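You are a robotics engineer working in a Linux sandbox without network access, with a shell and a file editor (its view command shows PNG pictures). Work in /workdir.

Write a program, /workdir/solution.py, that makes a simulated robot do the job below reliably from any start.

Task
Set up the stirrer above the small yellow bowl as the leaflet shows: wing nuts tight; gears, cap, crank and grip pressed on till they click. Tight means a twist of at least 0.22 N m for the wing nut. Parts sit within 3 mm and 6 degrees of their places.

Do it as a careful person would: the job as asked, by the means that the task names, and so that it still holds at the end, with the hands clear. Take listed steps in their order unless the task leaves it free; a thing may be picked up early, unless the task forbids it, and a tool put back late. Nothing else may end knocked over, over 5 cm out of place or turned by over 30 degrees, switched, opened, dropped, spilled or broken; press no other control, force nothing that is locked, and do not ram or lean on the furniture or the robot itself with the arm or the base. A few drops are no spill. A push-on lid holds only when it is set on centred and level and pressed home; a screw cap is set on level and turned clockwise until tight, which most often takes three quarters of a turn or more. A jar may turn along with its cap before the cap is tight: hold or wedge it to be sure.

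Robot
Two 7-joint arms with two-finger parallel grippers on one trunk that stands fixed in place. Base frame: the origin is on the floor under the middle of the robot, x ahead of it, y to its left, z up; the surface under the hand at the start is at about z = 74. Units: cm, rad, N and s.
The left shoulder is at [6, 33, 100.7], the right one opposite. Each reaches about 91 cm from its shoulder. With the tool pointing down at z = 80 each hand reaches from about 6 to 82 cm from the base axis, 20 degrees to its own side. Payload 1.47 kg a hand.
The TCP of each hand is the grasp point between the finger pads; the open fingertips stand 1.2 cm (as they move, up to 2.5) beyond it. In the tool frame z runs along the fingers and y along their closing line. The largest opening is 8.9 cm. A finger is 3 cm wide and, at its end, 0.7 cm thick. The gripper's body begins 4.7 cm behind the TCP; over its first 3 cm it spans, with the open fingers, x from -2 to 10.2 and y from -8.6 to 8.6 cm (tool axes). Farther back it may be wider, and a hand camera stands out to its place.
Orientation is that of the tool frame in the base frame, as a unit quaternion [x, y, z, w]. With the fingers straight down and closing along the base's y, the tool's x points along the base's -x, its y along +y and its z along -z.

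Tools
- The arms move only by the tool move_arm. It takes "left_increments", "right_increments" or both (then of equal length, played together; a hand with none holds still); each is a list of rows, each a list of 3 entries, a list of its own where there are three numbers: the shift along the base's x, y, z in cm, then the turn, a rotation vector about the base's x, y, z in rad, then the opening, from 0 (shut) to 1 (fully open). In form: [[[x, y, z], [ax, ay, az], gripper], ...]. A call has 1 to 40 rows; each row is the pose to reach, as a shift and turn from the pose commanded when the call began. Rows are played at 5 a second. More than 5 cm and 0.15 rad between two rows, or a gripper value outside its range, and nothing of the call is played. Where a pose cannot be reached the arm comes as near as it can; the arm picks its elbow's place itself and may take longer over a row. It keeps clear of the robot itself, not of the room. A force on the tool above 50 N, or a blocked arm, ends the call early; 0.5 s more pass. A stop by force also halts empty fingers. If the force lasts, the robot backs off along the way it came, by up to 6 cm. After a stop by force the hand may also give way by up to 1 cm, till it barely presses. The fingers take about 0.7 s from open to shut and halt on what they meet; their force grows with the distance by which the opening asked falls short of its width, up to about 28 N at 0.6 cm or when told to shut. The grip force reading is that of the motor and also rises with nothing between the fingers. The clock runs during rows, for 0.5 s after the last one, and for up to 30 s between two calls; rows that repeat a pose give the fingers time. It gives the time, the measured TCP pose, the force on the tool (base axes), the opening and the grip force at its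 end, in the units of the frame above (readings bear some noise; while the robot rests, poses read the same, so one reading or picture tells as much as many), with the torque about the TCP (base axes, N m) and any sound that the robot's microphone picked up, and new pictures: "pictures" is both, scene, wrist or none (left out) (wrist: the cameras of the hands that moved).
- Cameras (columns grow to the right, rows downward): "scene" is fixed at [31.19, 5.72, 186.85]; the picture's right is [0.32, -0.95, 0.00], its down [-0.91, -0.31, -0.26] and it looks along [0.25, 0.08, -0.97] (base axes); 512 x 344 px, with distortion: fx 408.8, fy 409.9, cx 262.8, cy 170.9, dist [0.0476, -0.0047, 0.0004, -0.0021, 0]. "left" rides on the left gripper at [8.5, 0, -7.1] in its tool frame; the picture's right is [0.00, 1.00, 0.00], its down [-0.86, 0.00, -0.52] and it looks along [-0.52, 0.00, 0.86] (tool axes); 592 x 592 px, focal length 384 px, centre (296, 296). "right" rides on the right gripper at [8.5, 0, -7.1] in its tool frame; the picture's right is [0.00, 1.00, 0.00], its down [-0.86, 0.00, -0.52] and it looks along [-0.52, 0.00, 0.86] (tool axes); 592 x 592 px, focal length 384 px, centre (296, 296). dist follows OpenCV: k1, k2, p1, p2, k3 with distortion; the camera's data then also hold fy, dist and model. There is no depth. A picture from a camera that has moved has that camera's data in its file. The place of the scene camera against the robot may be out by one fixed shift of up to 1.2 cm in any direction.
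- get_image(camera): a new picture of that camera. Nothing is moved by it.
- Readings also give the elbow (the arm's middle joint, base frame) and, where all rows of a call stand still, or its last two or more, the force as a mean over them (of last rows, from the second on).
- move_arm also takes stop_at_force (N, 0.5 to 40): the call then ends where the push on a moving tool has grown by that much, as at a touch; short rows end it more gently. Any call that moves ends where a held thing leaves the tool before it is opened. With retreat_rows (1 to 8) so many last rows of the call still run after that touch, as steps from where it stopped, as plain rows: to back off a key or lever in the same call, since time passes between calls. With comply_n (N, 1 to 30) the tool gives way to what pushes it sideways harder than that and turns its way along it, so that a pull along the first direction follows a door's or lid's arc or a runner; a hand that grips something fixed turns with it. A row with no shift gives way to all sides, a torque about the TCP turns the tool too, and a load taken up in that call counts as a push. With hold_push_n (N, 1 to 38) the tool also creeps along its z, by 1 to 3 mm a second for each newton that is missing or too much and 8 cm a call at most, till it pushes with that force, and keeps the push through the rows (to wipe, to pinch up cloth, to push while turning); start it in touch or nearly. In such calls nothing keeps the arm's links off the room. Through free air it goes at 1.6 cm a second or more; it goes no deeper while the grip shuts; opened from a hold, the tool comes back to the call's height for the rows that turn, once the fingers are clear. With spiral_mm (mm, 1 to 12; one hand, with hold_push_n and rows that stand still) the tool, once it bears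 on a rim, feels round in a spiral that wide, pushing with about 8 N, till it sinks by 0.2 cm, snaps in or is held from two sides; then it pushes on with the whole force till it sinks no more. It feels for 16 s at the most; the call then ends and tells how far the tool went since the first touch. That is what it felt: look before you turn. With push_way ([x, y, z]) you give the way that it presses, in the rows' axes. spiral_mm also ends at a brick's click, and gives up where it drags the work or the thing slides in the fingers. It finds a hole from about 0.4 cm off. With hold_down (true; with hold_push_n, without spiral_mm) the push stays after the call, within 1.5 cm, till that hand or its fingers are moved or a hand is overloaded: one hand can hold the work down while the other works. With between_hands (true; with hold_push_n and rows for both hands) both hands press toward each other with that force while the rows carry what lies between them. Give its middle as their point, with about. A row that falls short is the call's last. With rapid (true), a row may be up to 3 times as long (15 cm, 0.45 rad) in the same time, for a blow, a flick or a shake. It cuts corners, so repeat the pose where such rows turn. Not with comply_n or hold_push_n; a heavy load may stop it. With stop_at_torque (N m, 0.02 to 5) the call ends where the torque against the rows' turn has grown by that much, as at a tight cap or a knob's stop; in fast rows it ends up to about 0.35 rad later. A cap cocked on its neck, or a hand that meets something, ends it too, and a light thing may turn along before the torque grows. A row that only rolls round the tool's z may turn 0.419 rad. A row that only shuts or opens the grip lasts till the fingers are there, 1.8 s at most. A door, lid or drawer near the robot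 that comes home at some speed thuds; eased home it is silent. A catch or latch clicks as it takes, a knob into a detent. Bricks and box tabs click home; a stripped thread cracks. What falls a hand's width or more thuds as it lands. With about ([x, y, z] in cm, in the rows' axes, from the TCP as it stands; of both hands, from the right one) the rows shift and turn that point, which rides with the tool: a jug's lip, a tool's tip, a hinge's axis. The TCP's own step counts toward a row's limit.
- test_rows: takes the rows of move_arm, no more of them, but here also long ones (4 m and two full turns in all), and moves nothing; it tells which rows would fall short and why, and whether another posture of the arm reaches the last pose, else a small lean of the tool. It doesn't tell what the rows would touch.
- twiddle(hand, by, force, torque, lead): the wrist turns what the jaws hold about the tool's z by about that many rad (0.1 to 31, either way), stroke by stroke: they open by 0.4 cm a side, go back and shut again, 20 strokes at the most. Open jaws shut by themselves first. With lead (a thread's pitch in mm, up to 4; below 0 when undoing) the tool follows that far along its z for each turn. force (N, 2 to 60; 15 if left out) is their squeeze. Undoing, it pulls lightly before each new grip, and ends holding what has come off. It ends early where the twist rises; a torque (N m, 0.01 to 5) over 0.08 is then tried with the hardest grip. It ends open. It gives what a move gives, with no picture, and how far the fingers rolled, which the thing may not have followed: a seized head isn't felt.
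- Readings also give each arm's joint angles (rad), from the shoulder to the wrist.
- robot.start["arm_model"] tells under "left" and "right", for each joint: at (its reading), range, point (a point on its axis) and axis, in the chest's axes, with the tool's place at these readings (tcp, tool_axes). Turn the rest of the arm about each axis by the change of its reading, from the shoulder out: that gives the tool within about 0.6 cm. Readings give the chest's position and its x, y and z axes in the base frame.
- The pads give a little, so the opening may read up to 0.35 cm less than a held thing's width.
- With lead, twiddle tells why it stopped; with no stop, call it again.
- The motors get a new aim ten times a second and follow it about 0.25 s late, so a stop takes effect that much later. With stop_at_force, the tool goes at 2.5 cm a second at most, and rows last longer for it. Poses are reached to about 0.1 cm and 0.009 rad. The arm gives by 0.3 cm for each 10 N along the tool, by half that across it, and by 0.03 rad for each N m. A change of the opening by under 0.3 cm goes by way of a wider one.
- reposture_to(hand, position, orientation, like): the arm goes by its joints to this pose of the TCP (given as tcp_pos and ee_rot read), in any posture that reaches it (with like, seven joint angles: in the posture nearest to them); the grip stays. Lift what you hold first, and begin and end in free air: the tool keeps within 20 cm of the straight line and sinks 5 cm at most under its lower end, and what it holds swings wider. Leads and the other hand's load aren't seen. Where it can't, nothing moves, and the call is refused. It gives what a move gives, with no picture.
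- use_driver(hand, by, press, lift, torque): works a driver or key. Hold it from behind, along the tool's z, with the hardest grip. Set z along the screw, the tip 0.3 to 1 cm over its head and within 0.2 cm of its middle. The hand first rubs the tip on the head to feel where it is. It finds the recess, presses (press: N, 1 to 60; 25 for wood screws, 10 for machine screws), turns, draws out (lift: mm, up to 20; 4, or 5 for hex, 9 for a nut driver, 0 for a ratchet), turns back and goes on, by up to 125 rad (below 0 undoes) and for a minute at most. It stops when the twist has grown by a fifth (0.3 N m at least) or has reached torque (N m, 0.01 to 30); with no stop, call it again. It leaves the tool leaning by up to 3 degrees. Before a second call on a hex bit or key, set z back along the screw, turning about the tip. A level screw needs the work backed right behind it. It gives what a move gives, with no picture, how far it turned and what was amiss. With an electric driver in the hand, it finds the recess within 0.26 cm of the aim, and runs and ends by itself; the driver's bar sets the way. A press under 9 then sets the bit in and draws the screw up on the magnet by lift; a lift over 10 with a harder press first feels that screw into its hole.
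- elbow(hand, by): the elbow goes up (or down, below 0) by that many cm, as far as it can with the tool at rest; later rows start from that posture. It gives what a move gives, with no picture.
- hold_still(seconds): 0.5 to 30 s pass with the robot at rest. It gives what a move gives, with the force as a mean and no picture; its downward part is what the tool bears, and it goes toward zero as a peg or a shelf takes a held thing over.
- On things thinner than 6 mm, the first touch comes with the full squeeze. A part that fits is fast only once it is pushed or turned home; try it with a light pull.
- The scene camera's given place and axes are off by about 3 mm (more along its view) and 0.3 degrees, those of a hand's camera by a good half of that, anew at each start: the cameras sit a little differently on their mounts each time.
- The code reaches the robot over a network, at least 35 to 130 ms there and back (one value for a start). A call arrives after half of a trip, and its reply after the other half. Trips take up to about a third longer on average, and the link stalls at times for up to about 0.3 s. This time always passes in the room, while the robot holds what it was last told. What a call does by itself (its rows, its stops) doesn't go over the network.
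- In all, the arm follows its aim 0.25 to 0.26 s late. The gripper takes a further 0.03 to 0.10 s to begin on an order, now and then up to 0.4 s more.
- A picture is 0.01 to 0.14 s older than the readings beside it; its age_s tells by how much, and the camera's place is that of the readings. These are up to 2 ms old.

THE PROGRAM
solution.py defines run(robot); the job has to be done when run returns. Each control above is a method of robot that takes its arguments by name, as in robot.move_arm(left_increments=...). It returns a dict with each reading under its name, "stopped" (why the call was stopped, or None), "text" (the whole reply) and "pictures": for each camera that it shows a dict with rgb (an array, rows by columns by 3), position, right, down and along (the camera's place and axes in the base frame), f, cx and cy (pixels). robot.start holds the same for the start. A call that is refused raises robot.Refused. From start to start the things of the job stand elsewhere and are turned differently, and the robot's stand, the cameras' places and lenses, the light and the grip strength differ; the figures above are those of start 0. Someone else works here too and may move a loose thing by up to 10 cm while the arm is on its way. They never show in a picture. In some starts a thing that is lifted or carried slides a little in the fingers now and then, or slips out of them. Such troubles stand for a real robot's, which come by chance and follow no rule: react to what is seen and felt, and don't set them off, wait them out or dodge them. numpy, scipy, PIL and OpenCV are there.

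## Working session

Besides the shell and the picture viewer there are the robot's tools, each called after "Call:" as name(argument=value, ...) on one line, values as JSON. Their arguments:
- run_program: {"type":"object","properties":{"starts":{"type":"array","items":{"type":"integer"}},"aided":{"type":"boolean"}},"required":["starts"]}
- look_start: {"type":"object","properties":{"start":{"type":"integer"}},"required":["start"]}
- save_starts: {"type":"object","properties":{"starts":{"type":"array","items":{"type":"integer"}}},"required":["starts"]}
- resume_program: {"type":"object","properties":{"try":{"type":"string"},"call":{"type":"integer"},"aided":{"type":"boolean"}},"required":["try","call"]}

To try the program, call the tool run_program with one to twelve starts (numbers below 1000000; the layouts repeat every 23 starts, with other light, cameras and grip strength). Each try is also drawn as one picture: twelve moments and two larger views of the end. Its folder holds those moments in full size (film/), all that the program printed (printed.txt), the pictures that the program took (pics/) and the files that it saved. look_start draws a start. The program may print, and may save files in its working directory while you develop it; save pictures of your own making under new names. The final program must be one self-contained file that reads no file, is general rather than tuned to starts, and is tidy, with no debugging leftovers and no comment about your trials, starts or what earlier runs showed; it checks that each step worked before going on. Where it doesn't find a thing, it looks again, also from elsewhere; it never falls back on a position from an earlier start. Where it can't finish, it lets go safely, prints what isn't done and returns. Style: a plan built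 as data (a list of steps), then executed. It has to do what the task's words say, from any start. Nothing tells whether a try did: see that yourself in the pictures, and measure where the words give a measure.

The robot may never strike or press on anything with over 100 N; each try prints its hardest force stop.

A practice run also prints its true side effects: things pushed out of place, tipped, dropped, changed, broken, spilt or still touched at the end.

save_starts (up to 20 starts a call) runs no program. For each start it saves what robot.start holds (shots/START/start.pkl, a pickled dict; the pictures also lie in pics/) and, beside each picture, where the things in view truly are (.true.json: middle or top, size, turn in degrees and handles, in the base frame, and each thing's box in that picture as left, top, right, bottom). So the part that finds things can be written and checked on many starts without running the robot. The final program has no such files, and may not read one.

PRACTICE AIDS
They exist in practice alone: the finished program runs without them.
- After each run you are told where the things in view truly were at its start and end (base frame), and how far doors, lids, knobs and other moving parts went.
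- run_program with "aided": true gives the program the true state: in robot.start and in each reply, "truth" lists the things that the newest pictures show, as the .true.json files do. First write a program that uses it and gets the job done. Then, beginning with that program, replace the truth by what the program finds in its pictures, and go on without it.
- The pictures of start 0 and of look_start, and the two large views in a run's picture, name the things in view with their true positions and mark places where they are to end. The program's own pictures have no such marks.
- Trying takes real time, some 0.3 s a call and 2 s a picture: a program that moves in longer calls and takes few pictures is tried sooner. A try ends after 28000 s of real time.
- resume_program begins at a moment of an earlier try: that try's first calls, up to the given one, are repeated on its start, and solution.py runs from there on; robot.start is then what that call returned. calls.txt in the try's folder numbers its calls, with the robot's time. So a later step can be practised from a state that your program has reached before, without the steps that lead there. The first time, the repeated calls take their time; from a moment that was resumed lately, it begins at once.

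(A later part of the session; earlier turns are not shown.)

```bash
cd /workdir; cat src/00_head.py src/10_geometry.py src/20_shapes.py
```

```text
"""Sets up the bowl stirrer as its leaflet shows."""

import functools
import itertools
import math
from dataclasses import dataclass, field

import cv2
import numpy as np
from scipy.spatial import ConvexHull, cKDTree
from scipy.spatial.transform import Rotation

# ---------------------------------------------------------------- geometry

X, Y, Z = np.eye(3)
TABLE = 74.0


def unit(vector):
    return np.asarray(vector, float) / np.linalg.norm(vector)


def frame(position=(0, 0, 0), rotation=np.eye(3)):
    pose = np.eye(4)
    pose[:3, :3], pose[:3, 3] = rotation, position
    return pose


def shift(x=0.0, y=0.0, z=0.0):
    return frame((x, y, z))


def turn(vector):
    return frame(rotation=Rotation.from_rotvec(vector).as_matrix())


def inverse(pose):
    return np.linalg.inv(pose)


def apply(pose, points):
    return np.asarray(points) @ pose[:3, :3].T + pose[:3, 3]


def rotation_vector(pose):
    return Rotation.from_matrix(pose[:3, :3]).as_rotvec()


def difference(new, old):
    """Shift and turn, in the base's axes, that lead from one pose to another."""
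    return np.r_[new[:3, 3] - old[:3, 3], rotation_vector(new[:3, :3] @ old[:3, :3].T)]


def moved(pose, step):
    """The pose after a shift and a turn about its own origin, in the base's axes."""
    return frame(pose[:3, 3] + step[:3], turn(step[3:])[:3, :3] @ pose[:3, :3])


def yaw_of(pose):
    return math.atan2(pose[1, 0], pose[0, 0])


def wrap(angle, period=2 * np.pi):
    return (angle + period / 2) % period - period / 2


def circle(radius, z, x=0.0, y=0.0):
    angles = np.linspace(0, 2 * np.pi, 24 if radius < 2 else 60, endpoint=False)
    radius *= 1 + angles[1] ** 2 / 12
    return np.c_[x + radius * np.cos(angles), y + radius * np.sin(angles), np.full_like(angles, z)]


def rounded(x0, x1, half, corner, z):
    """Outline of a rectangle with round corners."""
    angles = np.linspace(0, np.pi / 2, 4)
    centres = [(x1 - corner, half - corner), (x0 + corner, half - corner),
               (x0 + corner, corner - half), (x1 - corner, corner - half)]
    return np.array([(x + corner * np.cos(a + k * np.pi / 2), y + corner * np.sin(a + k * np.pi / 2), z)
                     for k, (x, y) in enumerate(centres) for a in angles])


def corners(xs, ys, zs):
    return np.array(list(itertools.product(xs, ys, zs)), float)


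class Solid:
    """The convex hull of some points."""

    def __init__(self, *groups):
        points = np.vstack(groups)
        hull = ConvexHull(points)
        self.points = points[hull.vertices]
        self.faces = points[hull.simplices]
        self.planes = np.unique(hull.equations.round(5), axis=0)
        self.centre = (points.min(0) + points.max(0)) / 2
        self.radius = np.linalg.norm(points - self.centre, axis=1).max()

    def distance(self, points):
        return (points @ self.planes[:, :3].T + self.planes[:, 3]).max(-1)

    def hides(self, eye, points, margin):
        """Which of the points cannot be seen from the eye."""
        rays = points - eye
        nearest = np.clip(rays @ (self.centre - eye) / (rays ** 2).sum(1), 0, 1)[:, None] * rays + eye
        hidden = np.linalg.norm(nearest - self.centre, axis=1) < self.radius + margin
        if hidden.any():
            outside = self.planes[:, :3] @ eye + self.planes[:, 3] - margin
            rate = rays[hidden] @ self.planes[:, :3].T + 1e-9
            when = -outside / rate
            enter = np.where(rate < 0, when, 0).max(1)
            hidden[hidden] = enter < np.minimum(np.where(rate > 0, when, 1).min(1), 1)
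        return hidden

    def surface(self, spacing):
        """Points spread over the surface."""
        points = []
        for a, b, c in self.faces:
            n = int(max(np.linalg.norm([b - a, c - a, c - b], axis=1)) / spacing) + 1
            i, j = np.nonzero(np.add.outer(np.arange(n + 1), np.arange(n + 1)) <= n)
            points.append(a + np.outer(i / n, b - a) + np.outer(j / n, c - a))
        points = np.vstack(points)
        return points[np.unique((points / spacing).round(), axis=0, return_index=True)[1]]


def lathe(*profile, x=0.0):
    """A solid of revolution from pairs of radius and height."""
    return Solid(*[circle(radius, z, x) for radius, z in profile])


def slab(x0, x1, half, corner, z0, z1):
    return Solid(rounded(x0, x1, half, corner, z0), rounded(x0, x1, half, corner, z1))


def box(xs, ys, zs):
    return Solid(corners(xs, ys, zs))


# ---------------------------------------------------------------- the things

@dataclass(eq=False)
class Hold:
    """A line on a thing along which the pads can close on it: z runs up the line and y across it."""

    pose: np.ndarray
    length: float
    width: float
    cost: float = 0.0       # from 1 on, it serves only to lay the thing over


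def holds(low, high, width, x=0.0, turns=(0,), cost=0.0):
    return [Hold(shift(x, 0, low) @ turn(Z * angle), high - low, width, cost) for angle in turns]


@dataclass(eq=False)
class Shape:
    """A kind of thing, in its own frame; z is up once it is in its place."""

    name: str
    solids: list                                # convex pieces; the first `painted` bear the colour
    rims: list = field(default_factory=list)    # edges in faces that look along z, or against it if at z = 0
    colour: str = ""
    painted: int = 9
    rests: tuple = ((0, 0),)                    # pitch and roll of the ways in which it may lie
    period: float = 0.0                         # the least turn about z that shows; 0 if it is round
    count: int = 1
    wires: list = field(default_factory=list)   # pieces that take up room but are seen through
    holds: list = field(default_factory=list)
    mouth: np.ndarray = None                    # the opening through which its rims are seen, if it is hollow
    flip: np.ndarray = None                     # the move that turns it over, if it looks the same then
    tips: "Shape" = None                        # the ends of the pins on which it takes other parts
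    floor: tuple = None                         # half length, half width and height of a face on which parts may lie

    def cloud(self):
        return np.vstack([solid.surface(0.5 if solid.radius < 6 else 0.9) for solid in self.solids + self.wires])

    def points(self):
        return np.vstack([solid.points for solid in self.solids + self.wires])

    def heart(self):
        """The middle of the coloured pieces."""
        points = np.vstack([solid.points for solid in self.solids[:self.painted]])
        return (points.min(0) + points.max(0)) / 2

    def radius(self):
        return np.linalg.norm(self.points - self.heart, axis=1).max()


@dataclass(eq=False)
class Thing:
    shape: Shape
    pose: np.ndarray
    carrier: "Thing" = None                     # what it has been mounted on
    merit: float = 0.0                          # how well the pictures in which it was found showed it
    doubts: int = 0                             # how often it was found again where it had seemed not to be

    @property
    def heart(self):
        return apply(self.pose, self.shape.heart)

    @property
    def cloud(self):
        return apply(self.pose, self.shape.cloud)


def joined(things):
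    """Some things as one, in the frame of the first."""
    shape = Shape("whole", [], period=2 * np.pi)
    for thing in things:
        pose = inverse(things[0].pose) @ thing.pose
        shape.solids += [Solid(apply(pose, solid.points)) for solid in thing.shape.solids]
        shape.wires += [Solid(apply(pose, solid.points)) for solid in thing.shape.wires]
        shape.rims += [apply(pose, rim) for rim in thing.shape.rims if thing.shape.mouth is None]
    return Thing(shape, things[0].pose)


QUARTER = np.pi / 2
PLATE_TOP, ROD_TOP, ROD_SPREAD, BEATER_SPREAD, CRANK_THROW = 1.4, 15.4, 12.8, 2.8, 5.0


def pin(low, top, x=0.0):
    return lathe((0.39, low), (0.39, top - 0.1), (0.29, top), x=x)


def tips(top, *xs):
    return Shape("tips", [pin(top - 1.45, top, x) for x in xs], [circle(0.29, top, x) for x in xs])


def turned_over(height):
    return shift(z=height) @ turn(X * np.pi)


def tube(name, length, grips):
    return Shape(name, [lathe((1.08, 0), (1.08, length))], [circle(0.46, length)], "black",
                 rests=((0, 0), (QUARTER, 0)), count=2, holds=grips, flip=turned_over(length))


def beater(colour, top):
    solids = [lathe((1.96, 0), (1.96, 1.4)), lathe((1.35, -1.4), (1.59, -1.15), (1.59, 0)),
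              pin(1.4, top), lathe((0.23, -5.6), (0.23, -1.4))]
    cage = lathe((0.3, -11.1), (1.1, -10.1), (1.3, -7), (0.25, -5.6))
    grips = (holds(1.65, top, 0.78) + holds(0.25, 1.4, 3.96, cost=0.3) + holds(-0.8, 1.4, 3.96, cost=0.2)
             + holds(-5.2, -1.6, 0.55, cost=1.0))
    return Shape(colour + " beater", solids, [], colour, 2, ((1.485, 0), (0, 0)), wires=[cage], holds=grips,
                 tips=tips(top, 0))


def wing(side):
    points = [(0.7, 0.25), (1.5, 0.3), (2.1, 1.35), (2.05, 2.15), (1.35, 2.2), (0.7, 1.25)]
    return Solid([(side * x, y, z) for x, z in points for y in (-0.16, 0.16)])


BASE = Shape("base", [slab(-14.92, 14.92, 7.43, 0.75, 0, PLATE_TOP)]
             + [pin(PLATE_TOP, ROD_TOP, x) for x in (-ROD_SPREAD, ROD_SPREAD)],
             [circle(6.85, 1.8), circle(5.98, 1.8)], period=np.pi, tips=tips(ROD_TOP, -ROD_SPREAD, ROD_SPREAD),
             floor=(14.9, 7.4, PLATE_TOP))
RACK = Shape("rack", [box((-8.2, 8.2), (-2.8, 2.8), zs) for zs in ((11.3, 12.5), (0, 0.5))]
             + [box(xs, (-2.8, 2.8), (0.5, 11.3)) for xs in ((-8.2, -7.2), (7.2, 8.2))],
             [circle(1.73, 12.5, x) for x in (-3.7, 3.7)], period=np.pi)
STRIP = Shape("peg strip", [box((-11, 11), (-2.4, 2.4), (0, 0.8))], period=np.pi,
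              wires=[box((-9, 9), (-0.5, 0.5), (0.8, 3.0))], floor=(11, 2.4, 0.8))
LEAFLET = Shape("leaflet", [box((0, 19), (-21, 21), (0, 0.4)),
                            Solid(corners((0, 0.5), (-21, 21), (0.5,)), corners((15, 15.5), (-21, 21), (26.6,)))],
                period=2 * np.pi)
BOWL = Shape("bowl", [lathe((9.98, 7.5), (9.98, 8.2))], [circle(8.81, 6.95), circle(6.03, 1.83)],
             wires=[lathe((5.6, 0), (6.2, 1.8), (9.1, 7), (9.1, 7.5))], mouth=circle(8.7, 8.2), floor=(5, 5, 0.3),
             holds=[Hold(shift(0, 9.41, 7.77) @ turn(-X * 0.625) @ shift(z=-3.1) @ turn(Z * angle), 3.4, 1.25)
                    for angle in (0, np.pi)])
BOWL.cloud = np.vstack([circle(radius, z) for radius, z in (
    (2, 0.3), (4, 0.3), (5.6, 0), (6.1, 1.8), (6.8, 3.1), (7.5, 4.4), (8.2, 5.7), (8.9, 7), (8.9, 8.2), (10, 7.5), (10, 8.2))])
BRIDGE = Shape("bridge", [slab(-14.47, 14.47, 2.58, 0.57, 0, 1.2)],
               [circle(radius, 1.2, side * x) for radius, x in ((1.67, BEATER_SPREAD), (0.48, ROD_SPREAD))
                for side in (1, -1)], period=np.pi, floor=(14.4, 2.5, 1.2),
               holds=[holds(0.2, 1.2, 5.16, x, cost=0.05 * abs(x))[0] for x in (0, 5.5, -5.5, 8.5, -8.5)])
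PILLAR = tube("pillar", 8.15, holds(6.5, 8.15, 2.16) + holds(3.5, 8.15, 2.16, cost=0.1))
SPACER = tube("spacer", 2.2, holds(0.35, 2.2, 2.16))
CLAMP = Shape("rim clamp", [slab(-1.35, 4.01, 1.29, 0.47, 0, 1)], [circle(0.47, 1)], "blue",
              rests=((0, 0), (0, QUARTER)), period=2 * np.pi, count=2, flip=turned_over(1),
              holds=holds(0.22, 1, 2.58, 0.5) + holds(0.22, 1, 2.58, 0.5, (np.pi,), 0.1)
              + holds(0.22, 1, 5.36, 1.33, (QUARTER, -QUARTER), 0.3))
NUT = Shape("wing nut", [lathe((0.89, 0), (0.89, 1.2)), wing(1), wing(-1)], [circle(0.42, 1.2), circle(0.42, 0)], "grey",
            rests=((0, 0), (0, QUARTER), (0.36, QUARTER), (-0.36, QUARTER), (0, 2.2)), period=np.pi, count=2,
            holds=holds(0.3, 1.2, 1.78) + holds(0.9, 2.2, 4.2, 0, (QUARTER,), 1.0))
WHITE, RED = beater("white", 4.38), beater("red", 5.28)
GEAR = Shape("gear", [lathe((2.63, 0), (2.63, 0.82)), lathe((1.09, 0.82), (1.09, 2))],
             [circle(0.42, 2), circle(0.42, 0)], "orange", rests=((0, 0), (np.pi, 0), (2.5, 0), (QUARTER, 0)), count=2,
             holds=holds(1.0, 2, 2.18) + holds(-0.5, 0.82, 5.45, cost=1.0))
CAP = Shape("cap", [lathe((0.78, 0), (0.78, 1.2), (0.58, 1.38))], [circle(0.42, 0)], "black",
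            rests=((0, 0), (QUARTER, 0), (np.pi, 0)), holds=holds(0.25, 1.2, 1.56))
GRIP = Shape("grip", [lathe((1.08, 0), (1.08, 1.6)), lathe((1.08, 1.6), (1.23, 1.95), (1.23, 2.63), (0.98, 2.93))],
             [circle(0.42, 0)], "black", rests=((0, 0), (1.5, 0), (np.pi, 0)), holds=holds(0.9, 2.63, 2.46))
CRANK = Shape("crank", [lathe((1.09, 0), (1.09, 1.87)),
                        Solid(*[rounded(x, x + 0.9, half, 0.4, z) for x, half in ((-1.07, 1.03), (4.8, 0.73))
                                for z in (1.87, 2.8)]),
                        pin(2.8, 4.25, CRANK_THROW)], [circle(0.42, 0)], "red", 2,
              ((0.36, 0.15), (0.36, -0.15), (0.06, QUARTER), (0.06, -QUARTER), (-0.25, np.pi)), 2 * np.pi,
              holds=holds(0.3, 1.87, 2.18) + holds(0.3, 1.87, 2.18, 0, (np.pi,), 0.1)
              + holds(0.2, 2.8, 6.78, 2.31, (QUARTER, -QUARTER), 0.8),
              tips=tips(4.25, CRANK_THROW))
POST = Shape("arm's foot", [lathe((7, 0), (7, 34))])
LOOSE = (GEAR, CLAMP, CRANK, RED, WHITE, PILLAR, GRIP, SPACER, CAP, NUT)

MOUNT = frame((8.5, 0, -7.12), np.array([[0, -0.856, -0.517], [1, 0, 0], [0, -0.517, 0.856]]))
FULL_WIDTH = 8.88
FINGER_EDGES = np.array([[(1.11, 4.45, 1.09), (-1.09, 4.45, 1.08)], [(-1.51, 4.45, 0.62), (-1.51, 4.45, -2.39)],
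                         [(1.59, 5.12, 0.7), (1.59, 5.12, -0.56)], [(1.49, 4.75, 1.04), (1.49, 5.14, 1.04)],
                         [(1.18, 5.52, -0.62), (1.18, 5.53, -2.69)]])


def tip_reach(width):
    """How far the fingertips stand beyond the TCP at an opening."""
    return float(np.interp(width, [0, 2.7, 4.0, 5.3, 7.1, 8.9], [2.48, 2.52, 2.42, 2.26, 1.88, 1.22]))


@functools.lru_cache(maxsize=None)
def finger_solids(width):
    tip, half = tip_reach(width), width / 2
    knuckle = corners((-1.3, 1.3), np.array([-2, 0]) + 5.75 + 0.33 * width, np.array([-1.3, 0.9]) + tip - 7.7)
    pivot = corners((-1.5, 1.5), (half + 0.3, half + 1.75), (tip - 4.9, tip - 3.5))
    parts = [corners((-1.5, 1.5), (half, half + 0.7), (tip - 1.4, tip)),
             corners((-1.5, 1.5), (half, half + 1.35), (tip - 4.2, tip - 1.3)),
             np.vstack([pivot, knuckle]),
             np.vstack([pivot, corners((-1.5, 1.5), (1.0, 2.6), (-6, -4.7))])]
    return [Solid(points * (1, side, 1)) for points in parts for side in (1, -1)]


HAND_BODY = [Solid(corners((-2.1, 2.1), (-4.6, 4.6), (-4.7,)), corners((-3.1, 3.1), (-5.4, 5.4), (-7,)),
                   corners((-4, 4), (-5.4, 5.4), (-16,))),
             box((-6, -3), (-1.8, 1.8), (-12.8, -8.4)),
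             Solid(corners((7.3, 10.6), (-1.6, 1.6), (-9.6, -6.2)), corners((3,), (-1, 1), (-13.2, -11))),
             lathe((4.7, -15), (4.7, -31))]
```

```bash
cd /workdir; cat src/30_sight.py
```

```text
# ---------------------------------------------------------------- sight

def edge_field(rgb):
    """The directions of a picture's edges, as vectors at twice their angle; a clear edge has length 1."""
    logs = np.log(rgb + 20)
    gx, gy = (cv2.Sobel(logs, -1, *order) / 8 for order in ((1, 0), (0, 1)))
    tensor = np.dstack([(gx * gx - gy * gy).sum(-1), 2 * (gx * gy).sum(-1)])
    return tensor / (np.linalg.norm(tensor, axis=-1, keepdims=True) + 0.008)


class View:
    """One picture of a hand's camera."""

    def __init__(self, picture, arm):
        self.arm, self.width = arm, round(arm.width, 1)
        self.rgb = np.asarray(picture["rgb"], np.float32)
        self.focal, self.middle = picture["f"], np.array([picture["cx"], picture["cy"]]) - 0.5
        axes = Rotation.from_matrix(np.array([picture[k] for k in ("right", "down", "along")]).T)
        self.given = frame(picture["position"] - arm.camera_offset, axes.as_matrix())
        self.tool = self.given @ inverse(MOUNT)

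    @property
    def pose(self):
        return self.given @ self.arm.camera_error

    def project(self, points):
        local = apply(inverse(self.pose), points)
        return local[..., :2] / np.maximum(local[..., 2:], 0.5) * self.focal + self.middle

    def on_level(self, pixels, height):
        """Where the rays through some pixels meet a level plane."""
        flat = (np.asarray(pixels, float) - self.middle) / self.focal
        rays = np.concatenate([flat, np.ones_like(flat[..., :1])], -1) @ self.pose[:3, :3].T
        return self.pose[:3, 3] + rays * (height - self.pose[2, 3]) / np.minimum(rays[..., 2:], -1e-3)

    def sample(self, image, pixels):
        pixels = np.asarray(pixels, np.float32)
        return cv2.remap(image, pixels[..., 0], pixels[..., 1], cv2.INTER_LINEAR, borderMode=cv2.BORDER_REPLICATE)

    def hulls(self, pose, solids):
        return [cv2.convexHull((16 * self.project(apply(pose, solid.points))).astype(np.int32)) for solid in solids]

    def cover(self, pose, solids, grow=0):
        """The pixels that some solids cover."""
        mask = np.zeros(self.rgb.shape[:2], np.uint8)
        for hull in self.hulls(pose, solids):
            cv2.fillConvexPoly(mask, hull, 1, shift=4)
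        return cv2.dilate(mask, np.ones((2 * grow + 1,) * 2, np.uint8))

    def unblocked(self):
        """The pixels that the hand leaves free."""
        mask = 1 - self.cover(self.tool, finger_solids(self.width), 5)
        mask[-22:] = 0
        return mask

    def colours(self):
        """Masks of the colours, judged against the table's wood."""
        logs = np.log(cv2.GaussianBlur(self.rgb, (0, 0), 0.7) + 4)
        red, blue, light = logs[..., 0] - logs[..., 1], logs[..., 2] - logs[..., 1], logs[..., 1]
        wood = (red > 0.12) & (red < 0.4) & (blue < -0.2) & (blue > -0.55) & (light > 3.8)
        if wood.mean() > 0.15:
            self.arm.tint = np.median(red[wood]), np.median(blue[wood])
        red, blue = red - self.arm.tint[0], blue - self.arm.tint[1]
        light = light - (np.median(light[wood]) if wood.mean() > 0.03 else np.log(self.rgb.mean()))
        masks = {"black": (red < 0.02) & (red > -0.3) & ((light < -0.3) & (blue > 0.15) | (light < -0.75)),
                 "grey": (red < -0.07) & (red > -0.3) & (blue > 0.11) & (light > -0.6),
                 "white": (red < -0.05) & (red > -0.3) & (blue > 0.07) & (light > -0.25),
                 "blue": (red < -0.3) & (blue > 0.45),
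                 "orange": (red > 0.2) & (blue < -0.07) & (light > -1.2) & (blue < 0.3 - 0.6 * red),
                 "red": (red > 0.36) & (blue > -0.15),
                 "wood": (np.abs(red) < 0.1) & (np.abs(blue) < 0.11) & (light > -0.6)}
        return {name: mask.astype(np.uint8) & self.unblocked for name, mask in masks.items()}

    def glitter(self):
        """How strong the fine contrast is, as on thin bright metal, from 0 to 1."""
        light = np.log(self.rgb.mean(-1) + 20)
        detail = np.abs(cv2.GaussianBlur(light, (0, 0), 0.8) - cv2.medianBlur(cv2.medianBlur(light, 5), 5))
        return np.clip(cv2.GaussianBlur(detail, (0, 0), 2) / 0.08, 0, 1) * self.unblocked

    def edges(self):
        return cv2.GaussianBlur(edge_field(self.rgb) * self.unblocked[..., None], (0, 0), 1.5)

    def shows(self, points, others=(), margin=0.12):
        """Which points lie in the picture and behind neither the fingers nor other things."""
        pixels = self.project(points)
        seen = ((pixels > 6) & (pixels < np.array(self.rgb.shape[1::-1]) - 7)).all(-1)
        blockers = [(self.tool, finger_solids(self.width))]
        if len(others) and seen.any():
            eye, middle = self.pose[:3, 3], points.mean(0)
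            aside = np.linalg.norm(np.cross([other.heart - eye for other in others], unit(middle - eye)), axis=1)
            aside -= np.linalg.norm(points - middle, axis=1).max() + margin
            blockers += [(other.pose, other.shape.solids + other.shape.wires)
                         for other, distance in zip(others, aside) if distance < other.shape.radius]
        for pose, solids in blockers:
            back = inverse(pose)
            eye, local = apply(back, self.pose[:3, 3]), apply(back, points)
            for solid in solids:
                seen &= ~solid.hides(eye, local, margin)
        return seen


def outline(thing, view, others=()):
    """Points along the visible edges of a thing, and the outward directions there in the picture."""
    eye = apply(inverse(thing.pose), view.pose[:3, 3])
    loops = [(solid.points, solid) for solid in thing.shape.solids]
    loops += [(rim, None) for rim in thing.shape.rims if unit(eye - rim[0])[2] * (1 if rim[0, 2] else -1) > 0.25]
    points, normals = [], []
    for loop, own in loops:
        pixels = view.project(apply(thing.pose, loop))
        order = cv2.convexHull(pixels.astype(np.float32), returnPoints=False).ravel()
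        order = np.r_[order, order[0]]
        sides = np.diff(pixels[order], axis=0)
        ends = np.r_[0, np.cumsum(np.linalg.norm(sides, axis=1) + 1e-9)]
        along = np.arange(0.5, ends[-1], max(2.5, ends[-1] / 150))
        side = np.searchsorted(ends, along) - 1
        share = ((along - ends[side]) / np.diff(ends)[side])[:, None]
        local = loop[order[side]] * (1 - share) + loop[order[side + 1]] * share
        free = np.ones(len(local), bool)
        if thing.shape.mouth is not None and not own:
            radius, _, height = thing.shape.mouth[0]
            crossing = local + (eye - local) * (height - local[:, 2:]) / (eye[2] - local[:, 2:])
            free = np.linalg.norm(crossing[:, :2], axis=1) < radius
        else:
            for solid in thing.shape.solids + thing.shape.wires:
                if solid is not own:
                    free &= ~solid.hides(eye, local, 0.02 if own else -0.03)
        points.append(local[free])
        normals.append((sides[side, ::-1] * (1, -1) / np.diff(ends)[side, None])[free])
    points, normals = apply(thing.pose, np.vstack(points)), np.vstack(normals)
    seen = view.shows(points, [other for other in others if other is not thing])
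    return points[seen], normals[seen]


def edge_offsets(view, pixels, normals, reach):
    """How far along each normal the clearest edge lies, and how clear it is (0 to 1)."""
    steps = np.arange(-reach - 1, reach + 1.01, 0.5)
    line = pixels[:, None] + normals[:, None] * steps[:, None]
    across = normals[:, None, ::-1] * (0.8, -0.8)
    profile = sum(view.sample(view.rgb, line + k * across) for k in (-1, 0, 1)) / 3
    level = (profile[:, 2:] + profile[:, :-2]).mean(-1) / 2
    strength = np.linalg.norm(profile[:, 2:] - profile[:, :-2], axis=-1) / np.sqrt(level.mean(1, keepdims=True) + 20)
    peaks = (strength[:, 1:-1] >= strength[:, 2:]) & (strength[:, 1:-1] >= strength[:, :-2])
    liking = peaks * strength[:, 1:-1] / (1 + (steps[2:-2] / reach) ** 2)
    rows, best = np.arange(len(pixels)), liking.argmax(1) + 1
    low, top, high = (strength[rows, best + k] for k in (-1, 0, 1))
    offsets = steps[best + 1] + 0.25 * np.clip((high - low) / (2 * top - low - high + 1e-6), -1, 1)
    return offsets, np.clip(top - 0.4, 0, 1.5) / 1.5 * peaks[rows, best - 1]


def finger_outline(view):
    """Points along the straight edges of the wide open fingers, and their normals in the picture."""
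    points, normals = [], []
    for edge, side in itertools.product(FINGER_EDGES, (1, -1)):
        ends = apply(view.tool, edge * (1, side, 1))
        line = np.linspace(*ends, 3 + int(2 * np.linalg.norm(edge[1] - edge[0])))
        points.append(line)
        normals += [unit(np.diff(view.project(ends), axis=0)[0])[::-1] * (1, -1)] * len(line)
    return np.vstack(points), np.array(normals)


def edge_equations(points, normals, view, reach):
    """How far edges are missed, the weights of that, and its slopes by a point's place and the camera's pose."""
    if len(points) < 6:
        return np.zeros(0), np.zeros(0), np.zeros((0, 3)), np.zeros((0, 6))
    offsets, clarity = edge_offsets(view, view.project(points), normals, reach)
    local = apply(inverse(view.pose), points)
    slope = np.c_[normals, -(normals * local[:, :2]).sum(1) / local[:, 2]] * view.focal / local[:, 2:]
    weights = clarity / (1 + (offsets / (0.4 * reach)) ** 2) ** 2
    return offsets, weights, slope @ view.pose[:3, :3].T, -np.c_[slope, np.cross(local, slope)]


def stiffness(spreads, axes=np.eye(3), lever=np.zeros(3)):
    """The weight of a prior on a pose, from its spreads (cm and rad) along and about axes through a point."""
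    local = np.kron(np.eye(2), axes.T) @ np.block([[np.eye(3), np.cross(lever, np.eye(3))], [np.zeros((3, 3)), np.eye(3)]])
    return local.T @ np.diag(1 / np.square(spreads)) @ local


FLAT = stiffness((3, 3, 0.01, 0.002, 0.002, 0.5))
PROPPED = stiffness((3, 3, 0.5, 0.15, 0.15, 0.5))
SURE = 0.42             # a match that leaves no doubt
CAMERA = stiffness((0.15, 0.15, 0.15, 0.003, 0.003, 0.003))


def fit(things, views, others=(), reaches=(5, 4, 3, 2, 2), priors=None, arms=()):
    """Moves things, and the cameras of the given arms on their mounts, till the edges in the views agree."""
    priors = [FLAT] * len(things) if priors is None else priors
    origins = [thing.pose for thing in things]
    size = 6 * (len(things) + len(arms))
    for reach in reaches:
        matrix, vector = np.zeros((size, size)), np.zeros(size)
        drifts = [difference(thing.pose, origin) for thing, origin in zip(things, origins)]
        drifts += [difference(arm.camera_error, np.eye(4)) for arm in arms]
        for k, (prior, drift) in enumerate(zip(priors + [CAMERA] * len(arms), drifts)):
            matrix[6 * k:6 * k + 6, 6 * k:6 * k + 6], vector[6 * k:6 * k + 6] = prior, -prior @ drift
        for view in views:
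            mount = 6 * (len(things) + arms.index(view.arm)) + np.arange(6) if view.arm in arms else None
            terms = []
            for k, thing in enumerate(things):
                points, normals = outline(thing, view, others)
                offsets, weights, by_place, by_camera = edge_equations(points, normals, view, reach)
                slopes = np.c_[by_place, np.cross(points[:len(offsets)] - thing.pose[:3, 3], by_place)]
                terms.append((6 * k + np.arange(6), slopes, offsets, weights) if mount is None else
                             (np.r_[6 * k + np.arange(6), mount], np.c_[slopes, by_camera], offsets, weights))
            if mount is not None and view.width > FULL_WIDTH - 0.1:
                offsets, weights, _, by_camera = edge_equations(*finger_outline(view), view, reach)
                terms.append((mount, by_camera, offsets, 0.5 * weights))
            for columns, slopes, offsets, weights in terms:
                matrix[np.ix_(columns, columns)] += slopes.T @ (slopes * weights[:, None])
                vector[columns] += slopes.T @ (weights * offsets)
        steps = np.linalg.solve(matrix, vector).reshape(-1, 6)
        for thing, step in zip(things, steps):
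            thing.pose = moved(thing.pose, step)
        for arm, step in zip(arms, steps[len(things):]):
            arm.camera_error = moved(arm.camera_error, step)


def edge_match(things, views, others=()):
    """The share of the outlines of some things that the views bear out."""
    weights = np.concatenate([[]] + [edge_equations(*outline(thing, view, others), view, 3)[1]
                                     for thing in things for view in views])
    return weights.sum() / (len(weights) + 10)


def moves_about(point, ways, *amounts):
    """All moves made up of some amounts along some ways; a way is a shift and a turn about the point."""
    steps = np.array(list(itertools.product(*amounts))) @ np.array(ways)
    moves = np.tile(np.eye(4), (len(steps), 1, 1))
    moves[:, :3, :3] = Rotation.from_rotvec(steps[:, 3:]).as_matrix()
    moves[:, :3, 3] = steps[:, :3] + point - moves[:, :3, :3] @ point
    return moves


def edge_scores(thing, view, others, moves):
    """How much of a thing's outline lies along a view's edges after each of some small moves, and its pixels then."""
    points, normals = outline(thing, view, others)
    pixels = view.project(points @ np.swapaxes(moves[:, :3, :3], 1, 2) + moves[:, None, :3, 3])
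    if not len(points):
        return np.zeros(len(moves)), pixels
    doubled = np.c_[normals[:, 0] ** 2 - normals[:, 1] ** 2, 2 * normals.prod(1)]
    return (view.sample(view.edges, pixels) * doubled).sum((1, 2)), pixels


def silhouette(thing, view):
    """A window of the picture round a thing's coloured pieces, and the pixels in it that they cover."""
    hulls = view.hulls(thing.pose, thing.shape.solids[:thing.shape.painted])
    pixels, size = np.vstack(hulls)[:, 0] // 16, np.array(view.unblocked.shape[::-1])
    low = np.clip(pixels.min(0) - 8, 0, size - 1)
    high = np.clip(pixels.max(0) + 9, low + 1, size)
    window = np.s_[low[1]:high[1], low[0]:high[0]]
    inside = np.zeros((high - low)[::-1], np.uint8)
    for hull in hulls:
        cv2.fillConvexPoly(inside, (hull - 16 * low).astype(np.int32), 1, shift=4)
    return window, inside & view.unblocked[window]


def colour_match(thing, view):
    """How well a thing's silhouette and its colour's patch cover each other."""
    window, inside = silhouette(thing, view)
    patch = view.colours[thing.shape.colour][window] & cv2.dilate(inside, np.ones((11, 11), np.uint8))
    return np.count_nonzero(inside & patch) / (np.count_nonzero(inside | patch) + 5)


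def likeness(thing, view):
    """A coarse match: the colour, and for a beater the glitter of its wires."""
    merit = colour_match(thing, view)
    if thing.shape.colour and thing.shape.wires:
        line = np.outer(np.r_[-10.5:-2:0.4, 2:4.5:0.4], Z)
        merit *= 0.5 + 0.6 * view.sample(view.glitter, view.project(apply(thing.pose, line))[None]).mean()
    return merit


def settle(thing, views):
    """Shifts and tips a thing that may lie propped up for as long as its coarse match grows."""
    best = sum(likeness(thing, view) for view in views)
    across = np.cross(Z, thing.pose[:3, 2] + 0.1 * thing.pose[:3, 0])
    ways = np.vstack([np.eye(6)[:3], np.r_[0, 0, 0, 0.15 * Z], np.r_[0, 0, 0, 0.15 * unit(across)]])
    for size in (0.6, 0.6, 0.3, 0.3, 0.15):
        for way, sign in itertools.product(ways if len(views) > 1 else ways[[0, 1, 3]], (1, -1)):
            trial = Thing(thing.shape, moved(thing.pose, sign * size * way))
            merit = sum(likeness(trial, view) for view in views)
            if merit > best + 0.002 and apply(trial.pose, thing.shape.points)[:, 2].min() > TABLE - 0.3:
                best, thing.pose = merit, trial.pose


def showing(thing, views, others=()):
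    """The views in which the middle of a thing is not hidden."""
    others = [other for other in others if other is not thing]
    return [view for view in views if view.shows(thing.heart[None], others)[0]]


def match(thing, views, others=()):
    """How sure it is that a thing is where it is thought to be, from 0 to 1."""
    edges = edge_match([thing], views, others)
    if not thing.shape.colour:
        return edges
    patches = sorted(colour_match(thing, view) for view in views)
    trust = 0.25 if thing.shape is NUT else 0.5     # bright metal mirrors what is round it
    return edges ** (1 - trust) * np.mean(patches[len(patches) // 3:]) ** trust if patches else 0.0


def resting(shape, rest, yaw, xy=(0, 0), level=TABLE):
    """The pose of a thing that lies in one of its ways, with its middle over a point."""
    pose = turn(Z * yaw) @ turn(Y * rest[0]) @ turn(X * rest[1])
    pose[:2, 3] = xy - apply(pose, shape.heart)[:2]
    pose[2, 3] = level - apply(pose, shape.points)[:, 2].min()
    return pose


def find_large(shape, views, middle, span, others=(), yaws=None):
    """Finds a large thing within a span about a point by the level edges on its first solid."""
    scale, top = 3, shape.solids[0].points[:, 2].max()
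    half = int(np.abs(shape.solids[0].points[:, :2]).max() * 1.45 * scale)
    xs, ys = (c + np.arange(-s * scale - half, s * scale + half + 1) / scale for c, s in zip(middle, span))
    grid = np.stack([*np.meshgrid(xs, ys), np.full((len(ys), len(xs)), TABLE + top)], -1)
    edges, count = 0, 0.5
    for view in views:
        pixels = view.project(grid)
        free = np.pad(view.unblocked[2:-2, 2:-2], 2)
        for other in others:
            free &= 1 - view.cover(other.pose, other.shape.solids + other.shape.wires, 3)
        seen = view.sample(free, pixels)[..., None]
        edges = edges + seen * edge_field(view.sample(cv2.GaussianBlur(view.rgb, (0, 0), 1), pixels))
        count = count + seen
    edges = cv2.GaussianBlur((edges / count).astype(np.float32), (0, 0), 0.8)
    points, normals = [], []
    for loop in [shape.solids[0].points] + [rim for rim in shape.rims if abs(rim[0, 2] - top) < 0.6]:
        loop = cv2.convexHull(loop[:, :2].astype(np.float32))[:, 0]
        for a, b in zip(loop, np.roll(loop, -1, 0)):
            line = np.linspace(a, b, int(np.linalg.norm(b - a) * scale) + 1, endpoint=False)
            points += list(line)
            normals += [math.atan2(*(b - a)[::-1]) + QUARTER] * len(line)
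    found = []
    for yaw in np.arange(0, shape.period + 0.01, 0.04) if yaws is None else yaws:
        column, row = (np.array(points) @ turn(Z * yaw)[:2, :2].T * scale + half).round().astype(int).T
        template = np.zeros((2 * half + 1, 2 * half + 1, 2), np.float32)
        template[row, column] = np.c_[np.cos(2 * (np.array(normals) + yaw)), np.sin(2 * (np.array(normals) + yaw))]
        _, best, _, (column, row) = cv2.minMaxLoc(cv2.matchTemplate(edges, template, cv2.TM_CCORR))
        found.append((best, xs[column + half], ys[row + half], yaw))
    _, x, y, yaw = max(found)
    thing = Thing(shape, shift(x, y, TABLE) @ turn(Z * yaw))
    fit([thing], views, others, (8, 6, 4, 3, 2))
    return thing


def yaws_for(shape, rest):
    """The turns about the plumb line that have to be tried for a thing that lies in one of its ways."""
    period = shape.period if not any(np.sin(rest).round(2)) else 2 * np.pi
    return np.arange(0, period + 0.01, min(0.6 / shape.radius + 0.03, 0.3))


def patch_guesses(shapes, view, others, spots):
    """Things on the table that would explain the patches of their colour in a view, each with its merit."""
    mask = view.colours[shapes[0].colour].copy()
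    if shapes[0].colour in ("grey", "white"):
        for other in others:
            if other.shape in (BASE, BRIDGE, LEAFLET):
                mask &= 1 - view.cover(other.pose, other.shape.solids, 2)
    mask = cv2.morphologyEx(mask, cv2.MORPH_CLOSE, np.ones((3, 3), np.uint8))
    if shapes[0] is not NUT:
        mask = cv2.morphologyEx(mask, cv2.MORPH_OPEN, np.ones((5, 5), np.uint8))
    _, _, stats, centres = cv2.connectedComponentsWithStats(mask)
    for area, centre in zip(stats[1:, cv2.CC_STAT_AREA], centres[1:]):
        spot = view.on_level(centre, TABLE + 1)
        size = area * (np.linalg.norm(spot - view.pose[:3, 3]) / view.focal) ** 2
        if not 0.6 < size < 45 or np.abs(spots - spot)[:, :2].max(1).min() > 0.5:
            continue
        for shape in shapes:
            for rest in shape.rests:
                things = [centred(Thing(shape, resting(shape, rest, yaw)), view, centre) for yaw in yaws_for(shape, rest)]
                merit, thing = max(((likeness(thing, view), thing) for thing in things), key=lambda guess: guess[0])
                if merit > (0.2 if shape is NUT else 0.4):
                    yield merit, thing


def coloured_spots(shape, rest, views, others, spots):
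    """Spots over which the views show the colour of a thing that may lie there: the likeliest, well apart."""
    hearts = spots + Z * (Thing(shape, resting(shape, rest, 0)).heart[2] - TABLE)
    shares, counts = np.zeros(len(spots)), np.full(len(spots), 0.3)
    patches = [view.sample(cv2.GaussianBlur(1.0 * view.colours[shape.colour], (0, 0), 3.5),
                           np.resize(view.project(hearts), (len(spots) // 100 + 1, 100, 2))).ravel()[:len(spots)]
               for view in views]
    some = np.flatnonzero(np.max(patches, axis=0) > 0.3)
    for view, patch in zip(views, patches):
        seen = some[view.shows(hearts[some], others)]
        shares[seen], counts[seen] = shares[seen] + patch[seen], counts[seen] + 1
    votes = shares / counts
    while votes.max() > (0.22 if shape is NUT else 0.4):
        spot = spots[votes.argmax()]
        votes[np.abs(spots - spot).max(1) < 1.2] = 0
        yield spot


def edge_guesses(shape, views, others, spots):
    """Things that would explain the edges round the spots with their colour, each with its merit."""
    span = np.linspace(-1, 1, 11)
    moves = moves_about(np.zeros(3), np.eye(6)[:2], span, span)
    for rest in shape.rests:
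        guesses = []
        for spot in itertools.islice(coloured_spots(shape, rest, views, others, spots), 150):
            things = [Thing(shape, resting(shape, rest, yaw, spot[:2], spot[2])) for yaw in yaws_for(shape, rest)]
            near = sorted(showing(things[0], views, others), key=lambda view: np.linalg.norm(view.pose[:3, 3] - spot))
            scores = np.zeros((len(things), len(moves)))
            for row, thing in zip(scores, things):
                sums, pixels = zip(*[edge_scores(thing, view, (), moves) for view in near[:3]]) if near else ((), ())
                row += sum(sums) / (sum(some.shape[1] for some in pixels) + 20)
            k, move = np.unravel_index(scores.argmax(), scores.shape)
            guesses.append((scores.max(), Thing(shape, moves[move] @ things[k].pose)))
        yield from sorted(guesses, key=lambda guess: -guess[0])[:8]


def centred(thing, view, pixel):
    """Shifts a thing on its level till the middle of its silhouette falls on a pixel."""
    height = thing.heart[2]
    spot = view.on_level(pixel, height)
    thing.pose = frame(spot - thing.heart) @ thing.pose
    (rows, columns), inside = silhouette(thing, view)
    if inside.any():
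        middle = np.mean(np.nonzero(inside), axis=1)[::-1] + (columns.start, rows.start)
        thing.pose = frame(spot - view.on_level(middle, height)) @ thing.pose
    return thing


def reversed_thing(thing):
    """The thing turned end for end about its middle."""
    return Thing(thing.shape, frame(thing.heart) @ turn(Z * np.pi) @ frame(-thing.heart) @ thing.pose)


def judged(thing, views, others, prior=FLAT):
    """Fits a thing to the views that show it, and notes how well they agree."""
    views = showing(thing, views, others)
    fit([thing], views, others, (7, 5, 3, 2), [prior])
    thing.merit = match(thing, views, others) * len(views) / (len(views) + 0.2)
    return thing


def refined(guesses, views, others):
    """Fits of the best guesses, as they lie flat and, if they are long and that is poor, as they may lean."""
    tried = []
    for _, guess in sorted(guesses, key=lambda guess: -guess[0]):
        shape, axis, seen = guess.shape, guess.pose[:3, 2], showing(guess, views, others)
        if sum(other.shape is shape and np.linalg.norm(guess.heart - other.heart) < 0.8 and axis @ other.pose[:3, 2] > 0.95
               for other in tried) >= 2:
            continue
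        tried.append(guess)
        flat = judged(Thing(shape, guess.pose), seen, others)
        yield flat
        if shape is CLAMP or abs(axis[2]) < 0.5 and shape in (CAP, GRIP):
            yield judged(reversed_thing(guess), seen, others)
        if len(seen) > 1 and flat.merit < SURE and shape in (RED, WHITE, CRANK, PILLAR):
            leaning = Thing(shape, guess.pose)
            settle(leaning, seen)
            judged(leaning, seen, others, PROPPED).merit -= 0.1 if leaning.cloud[:, 2].min() > TABLE - 0.3 else 1
            yield leaning


def draped(thing, others):
    """The thing as it would lie on the low things under it."""
    ground = np.vstack([(0, 0, TABLE)] + [other.cloud for other in others])
    ground, cloud = ground[ground[:, 2] < TABLE + 2.5], thing.cloud
    gaps, nearest = cKDTree(ground[:, :2]).query(cloud[:, :2], 12)
    sunk = np.where(gaps < 0.4, ground[nearest, 2], TABLE).max(1) - cloud[:, 2]
    level = thing.pose[:3, 2] * (1, 1, 0)
    tips = np.linspace(-0.3, 0.3, 41) * (np.linalg.norm(level) > 0.9 and thing.shape.radius > 3)
    lifts = (sunk - np.outer(tips, (cloud - cloud.mean(0)) @ level)).max(1)
    change = frame(cloud.mean(0) + Z * lifts.min()) @ turn(np.cross(level, Z) * tips[lifts.argmin()]) @ frame(-cloud.mean(0))
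    return Thing(thing.shape, change @ thing.pose)


def chosen(candidates, wanted, others, least):
    """The best of some candidates that stay clear of each other, as far as they are wanted."""
    found, taken, missing = [], [thing for thing in others if thing.shape in LOOSE], list(wanted)
    for thing in sorted(candidates, key=lambda thing: -thing.merit):
        if thing.merit > least and not any(overlap(thing, other) for other in taken):
            taken.append(thing)
            if thing.shape in missing:
                missing.remove(thing.shape)
                found.append(thing)
    return found, missing


def find_small(wanted, views, others, spots):
    """Finds as many things of each shape as the wanted list names, as far as the views show them on some spots."""
    candidates = []
    for colour in {shape.colour for shape in wanted}:
        shapes = [shape for shape in LOOSE if shape.colour == colour]
        candidates += refined([guess for view in views for guess in patch_guesses(shapes, view, others, spots)], views, others)
    sure, missing = chosen(candidates, wanted, others, SURE)
    for shape in set(missing):
        candidates += refined(edge_guesses(shape, views, others + sure, spots), views, others)
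    found = chosen(candidates, wanted, others, 0.3)[0]
    for k, thing in enumerate(found):
        rest = others + found[:k] + found[k + 1:]
        lifted = draped(thing, rest)
        if lifted.cloud[:, 2].mean() > thing.cloud[:, 2].mean() + 0.2:
            found[k] = max(judged(thing, views, rest), judged(lifted, views, rest), key=lambda seen: seen.merit)
    return found


def overlap(one, other):
    """Whether the middle of either thing lies within the other."""
    return any(solid.distance(apply(inverse(a.pose), b.heart)) < 0.4
               for a, b in ((one, other), (other, one)) for solid in a.shape.solids + a.shape.wires)
```

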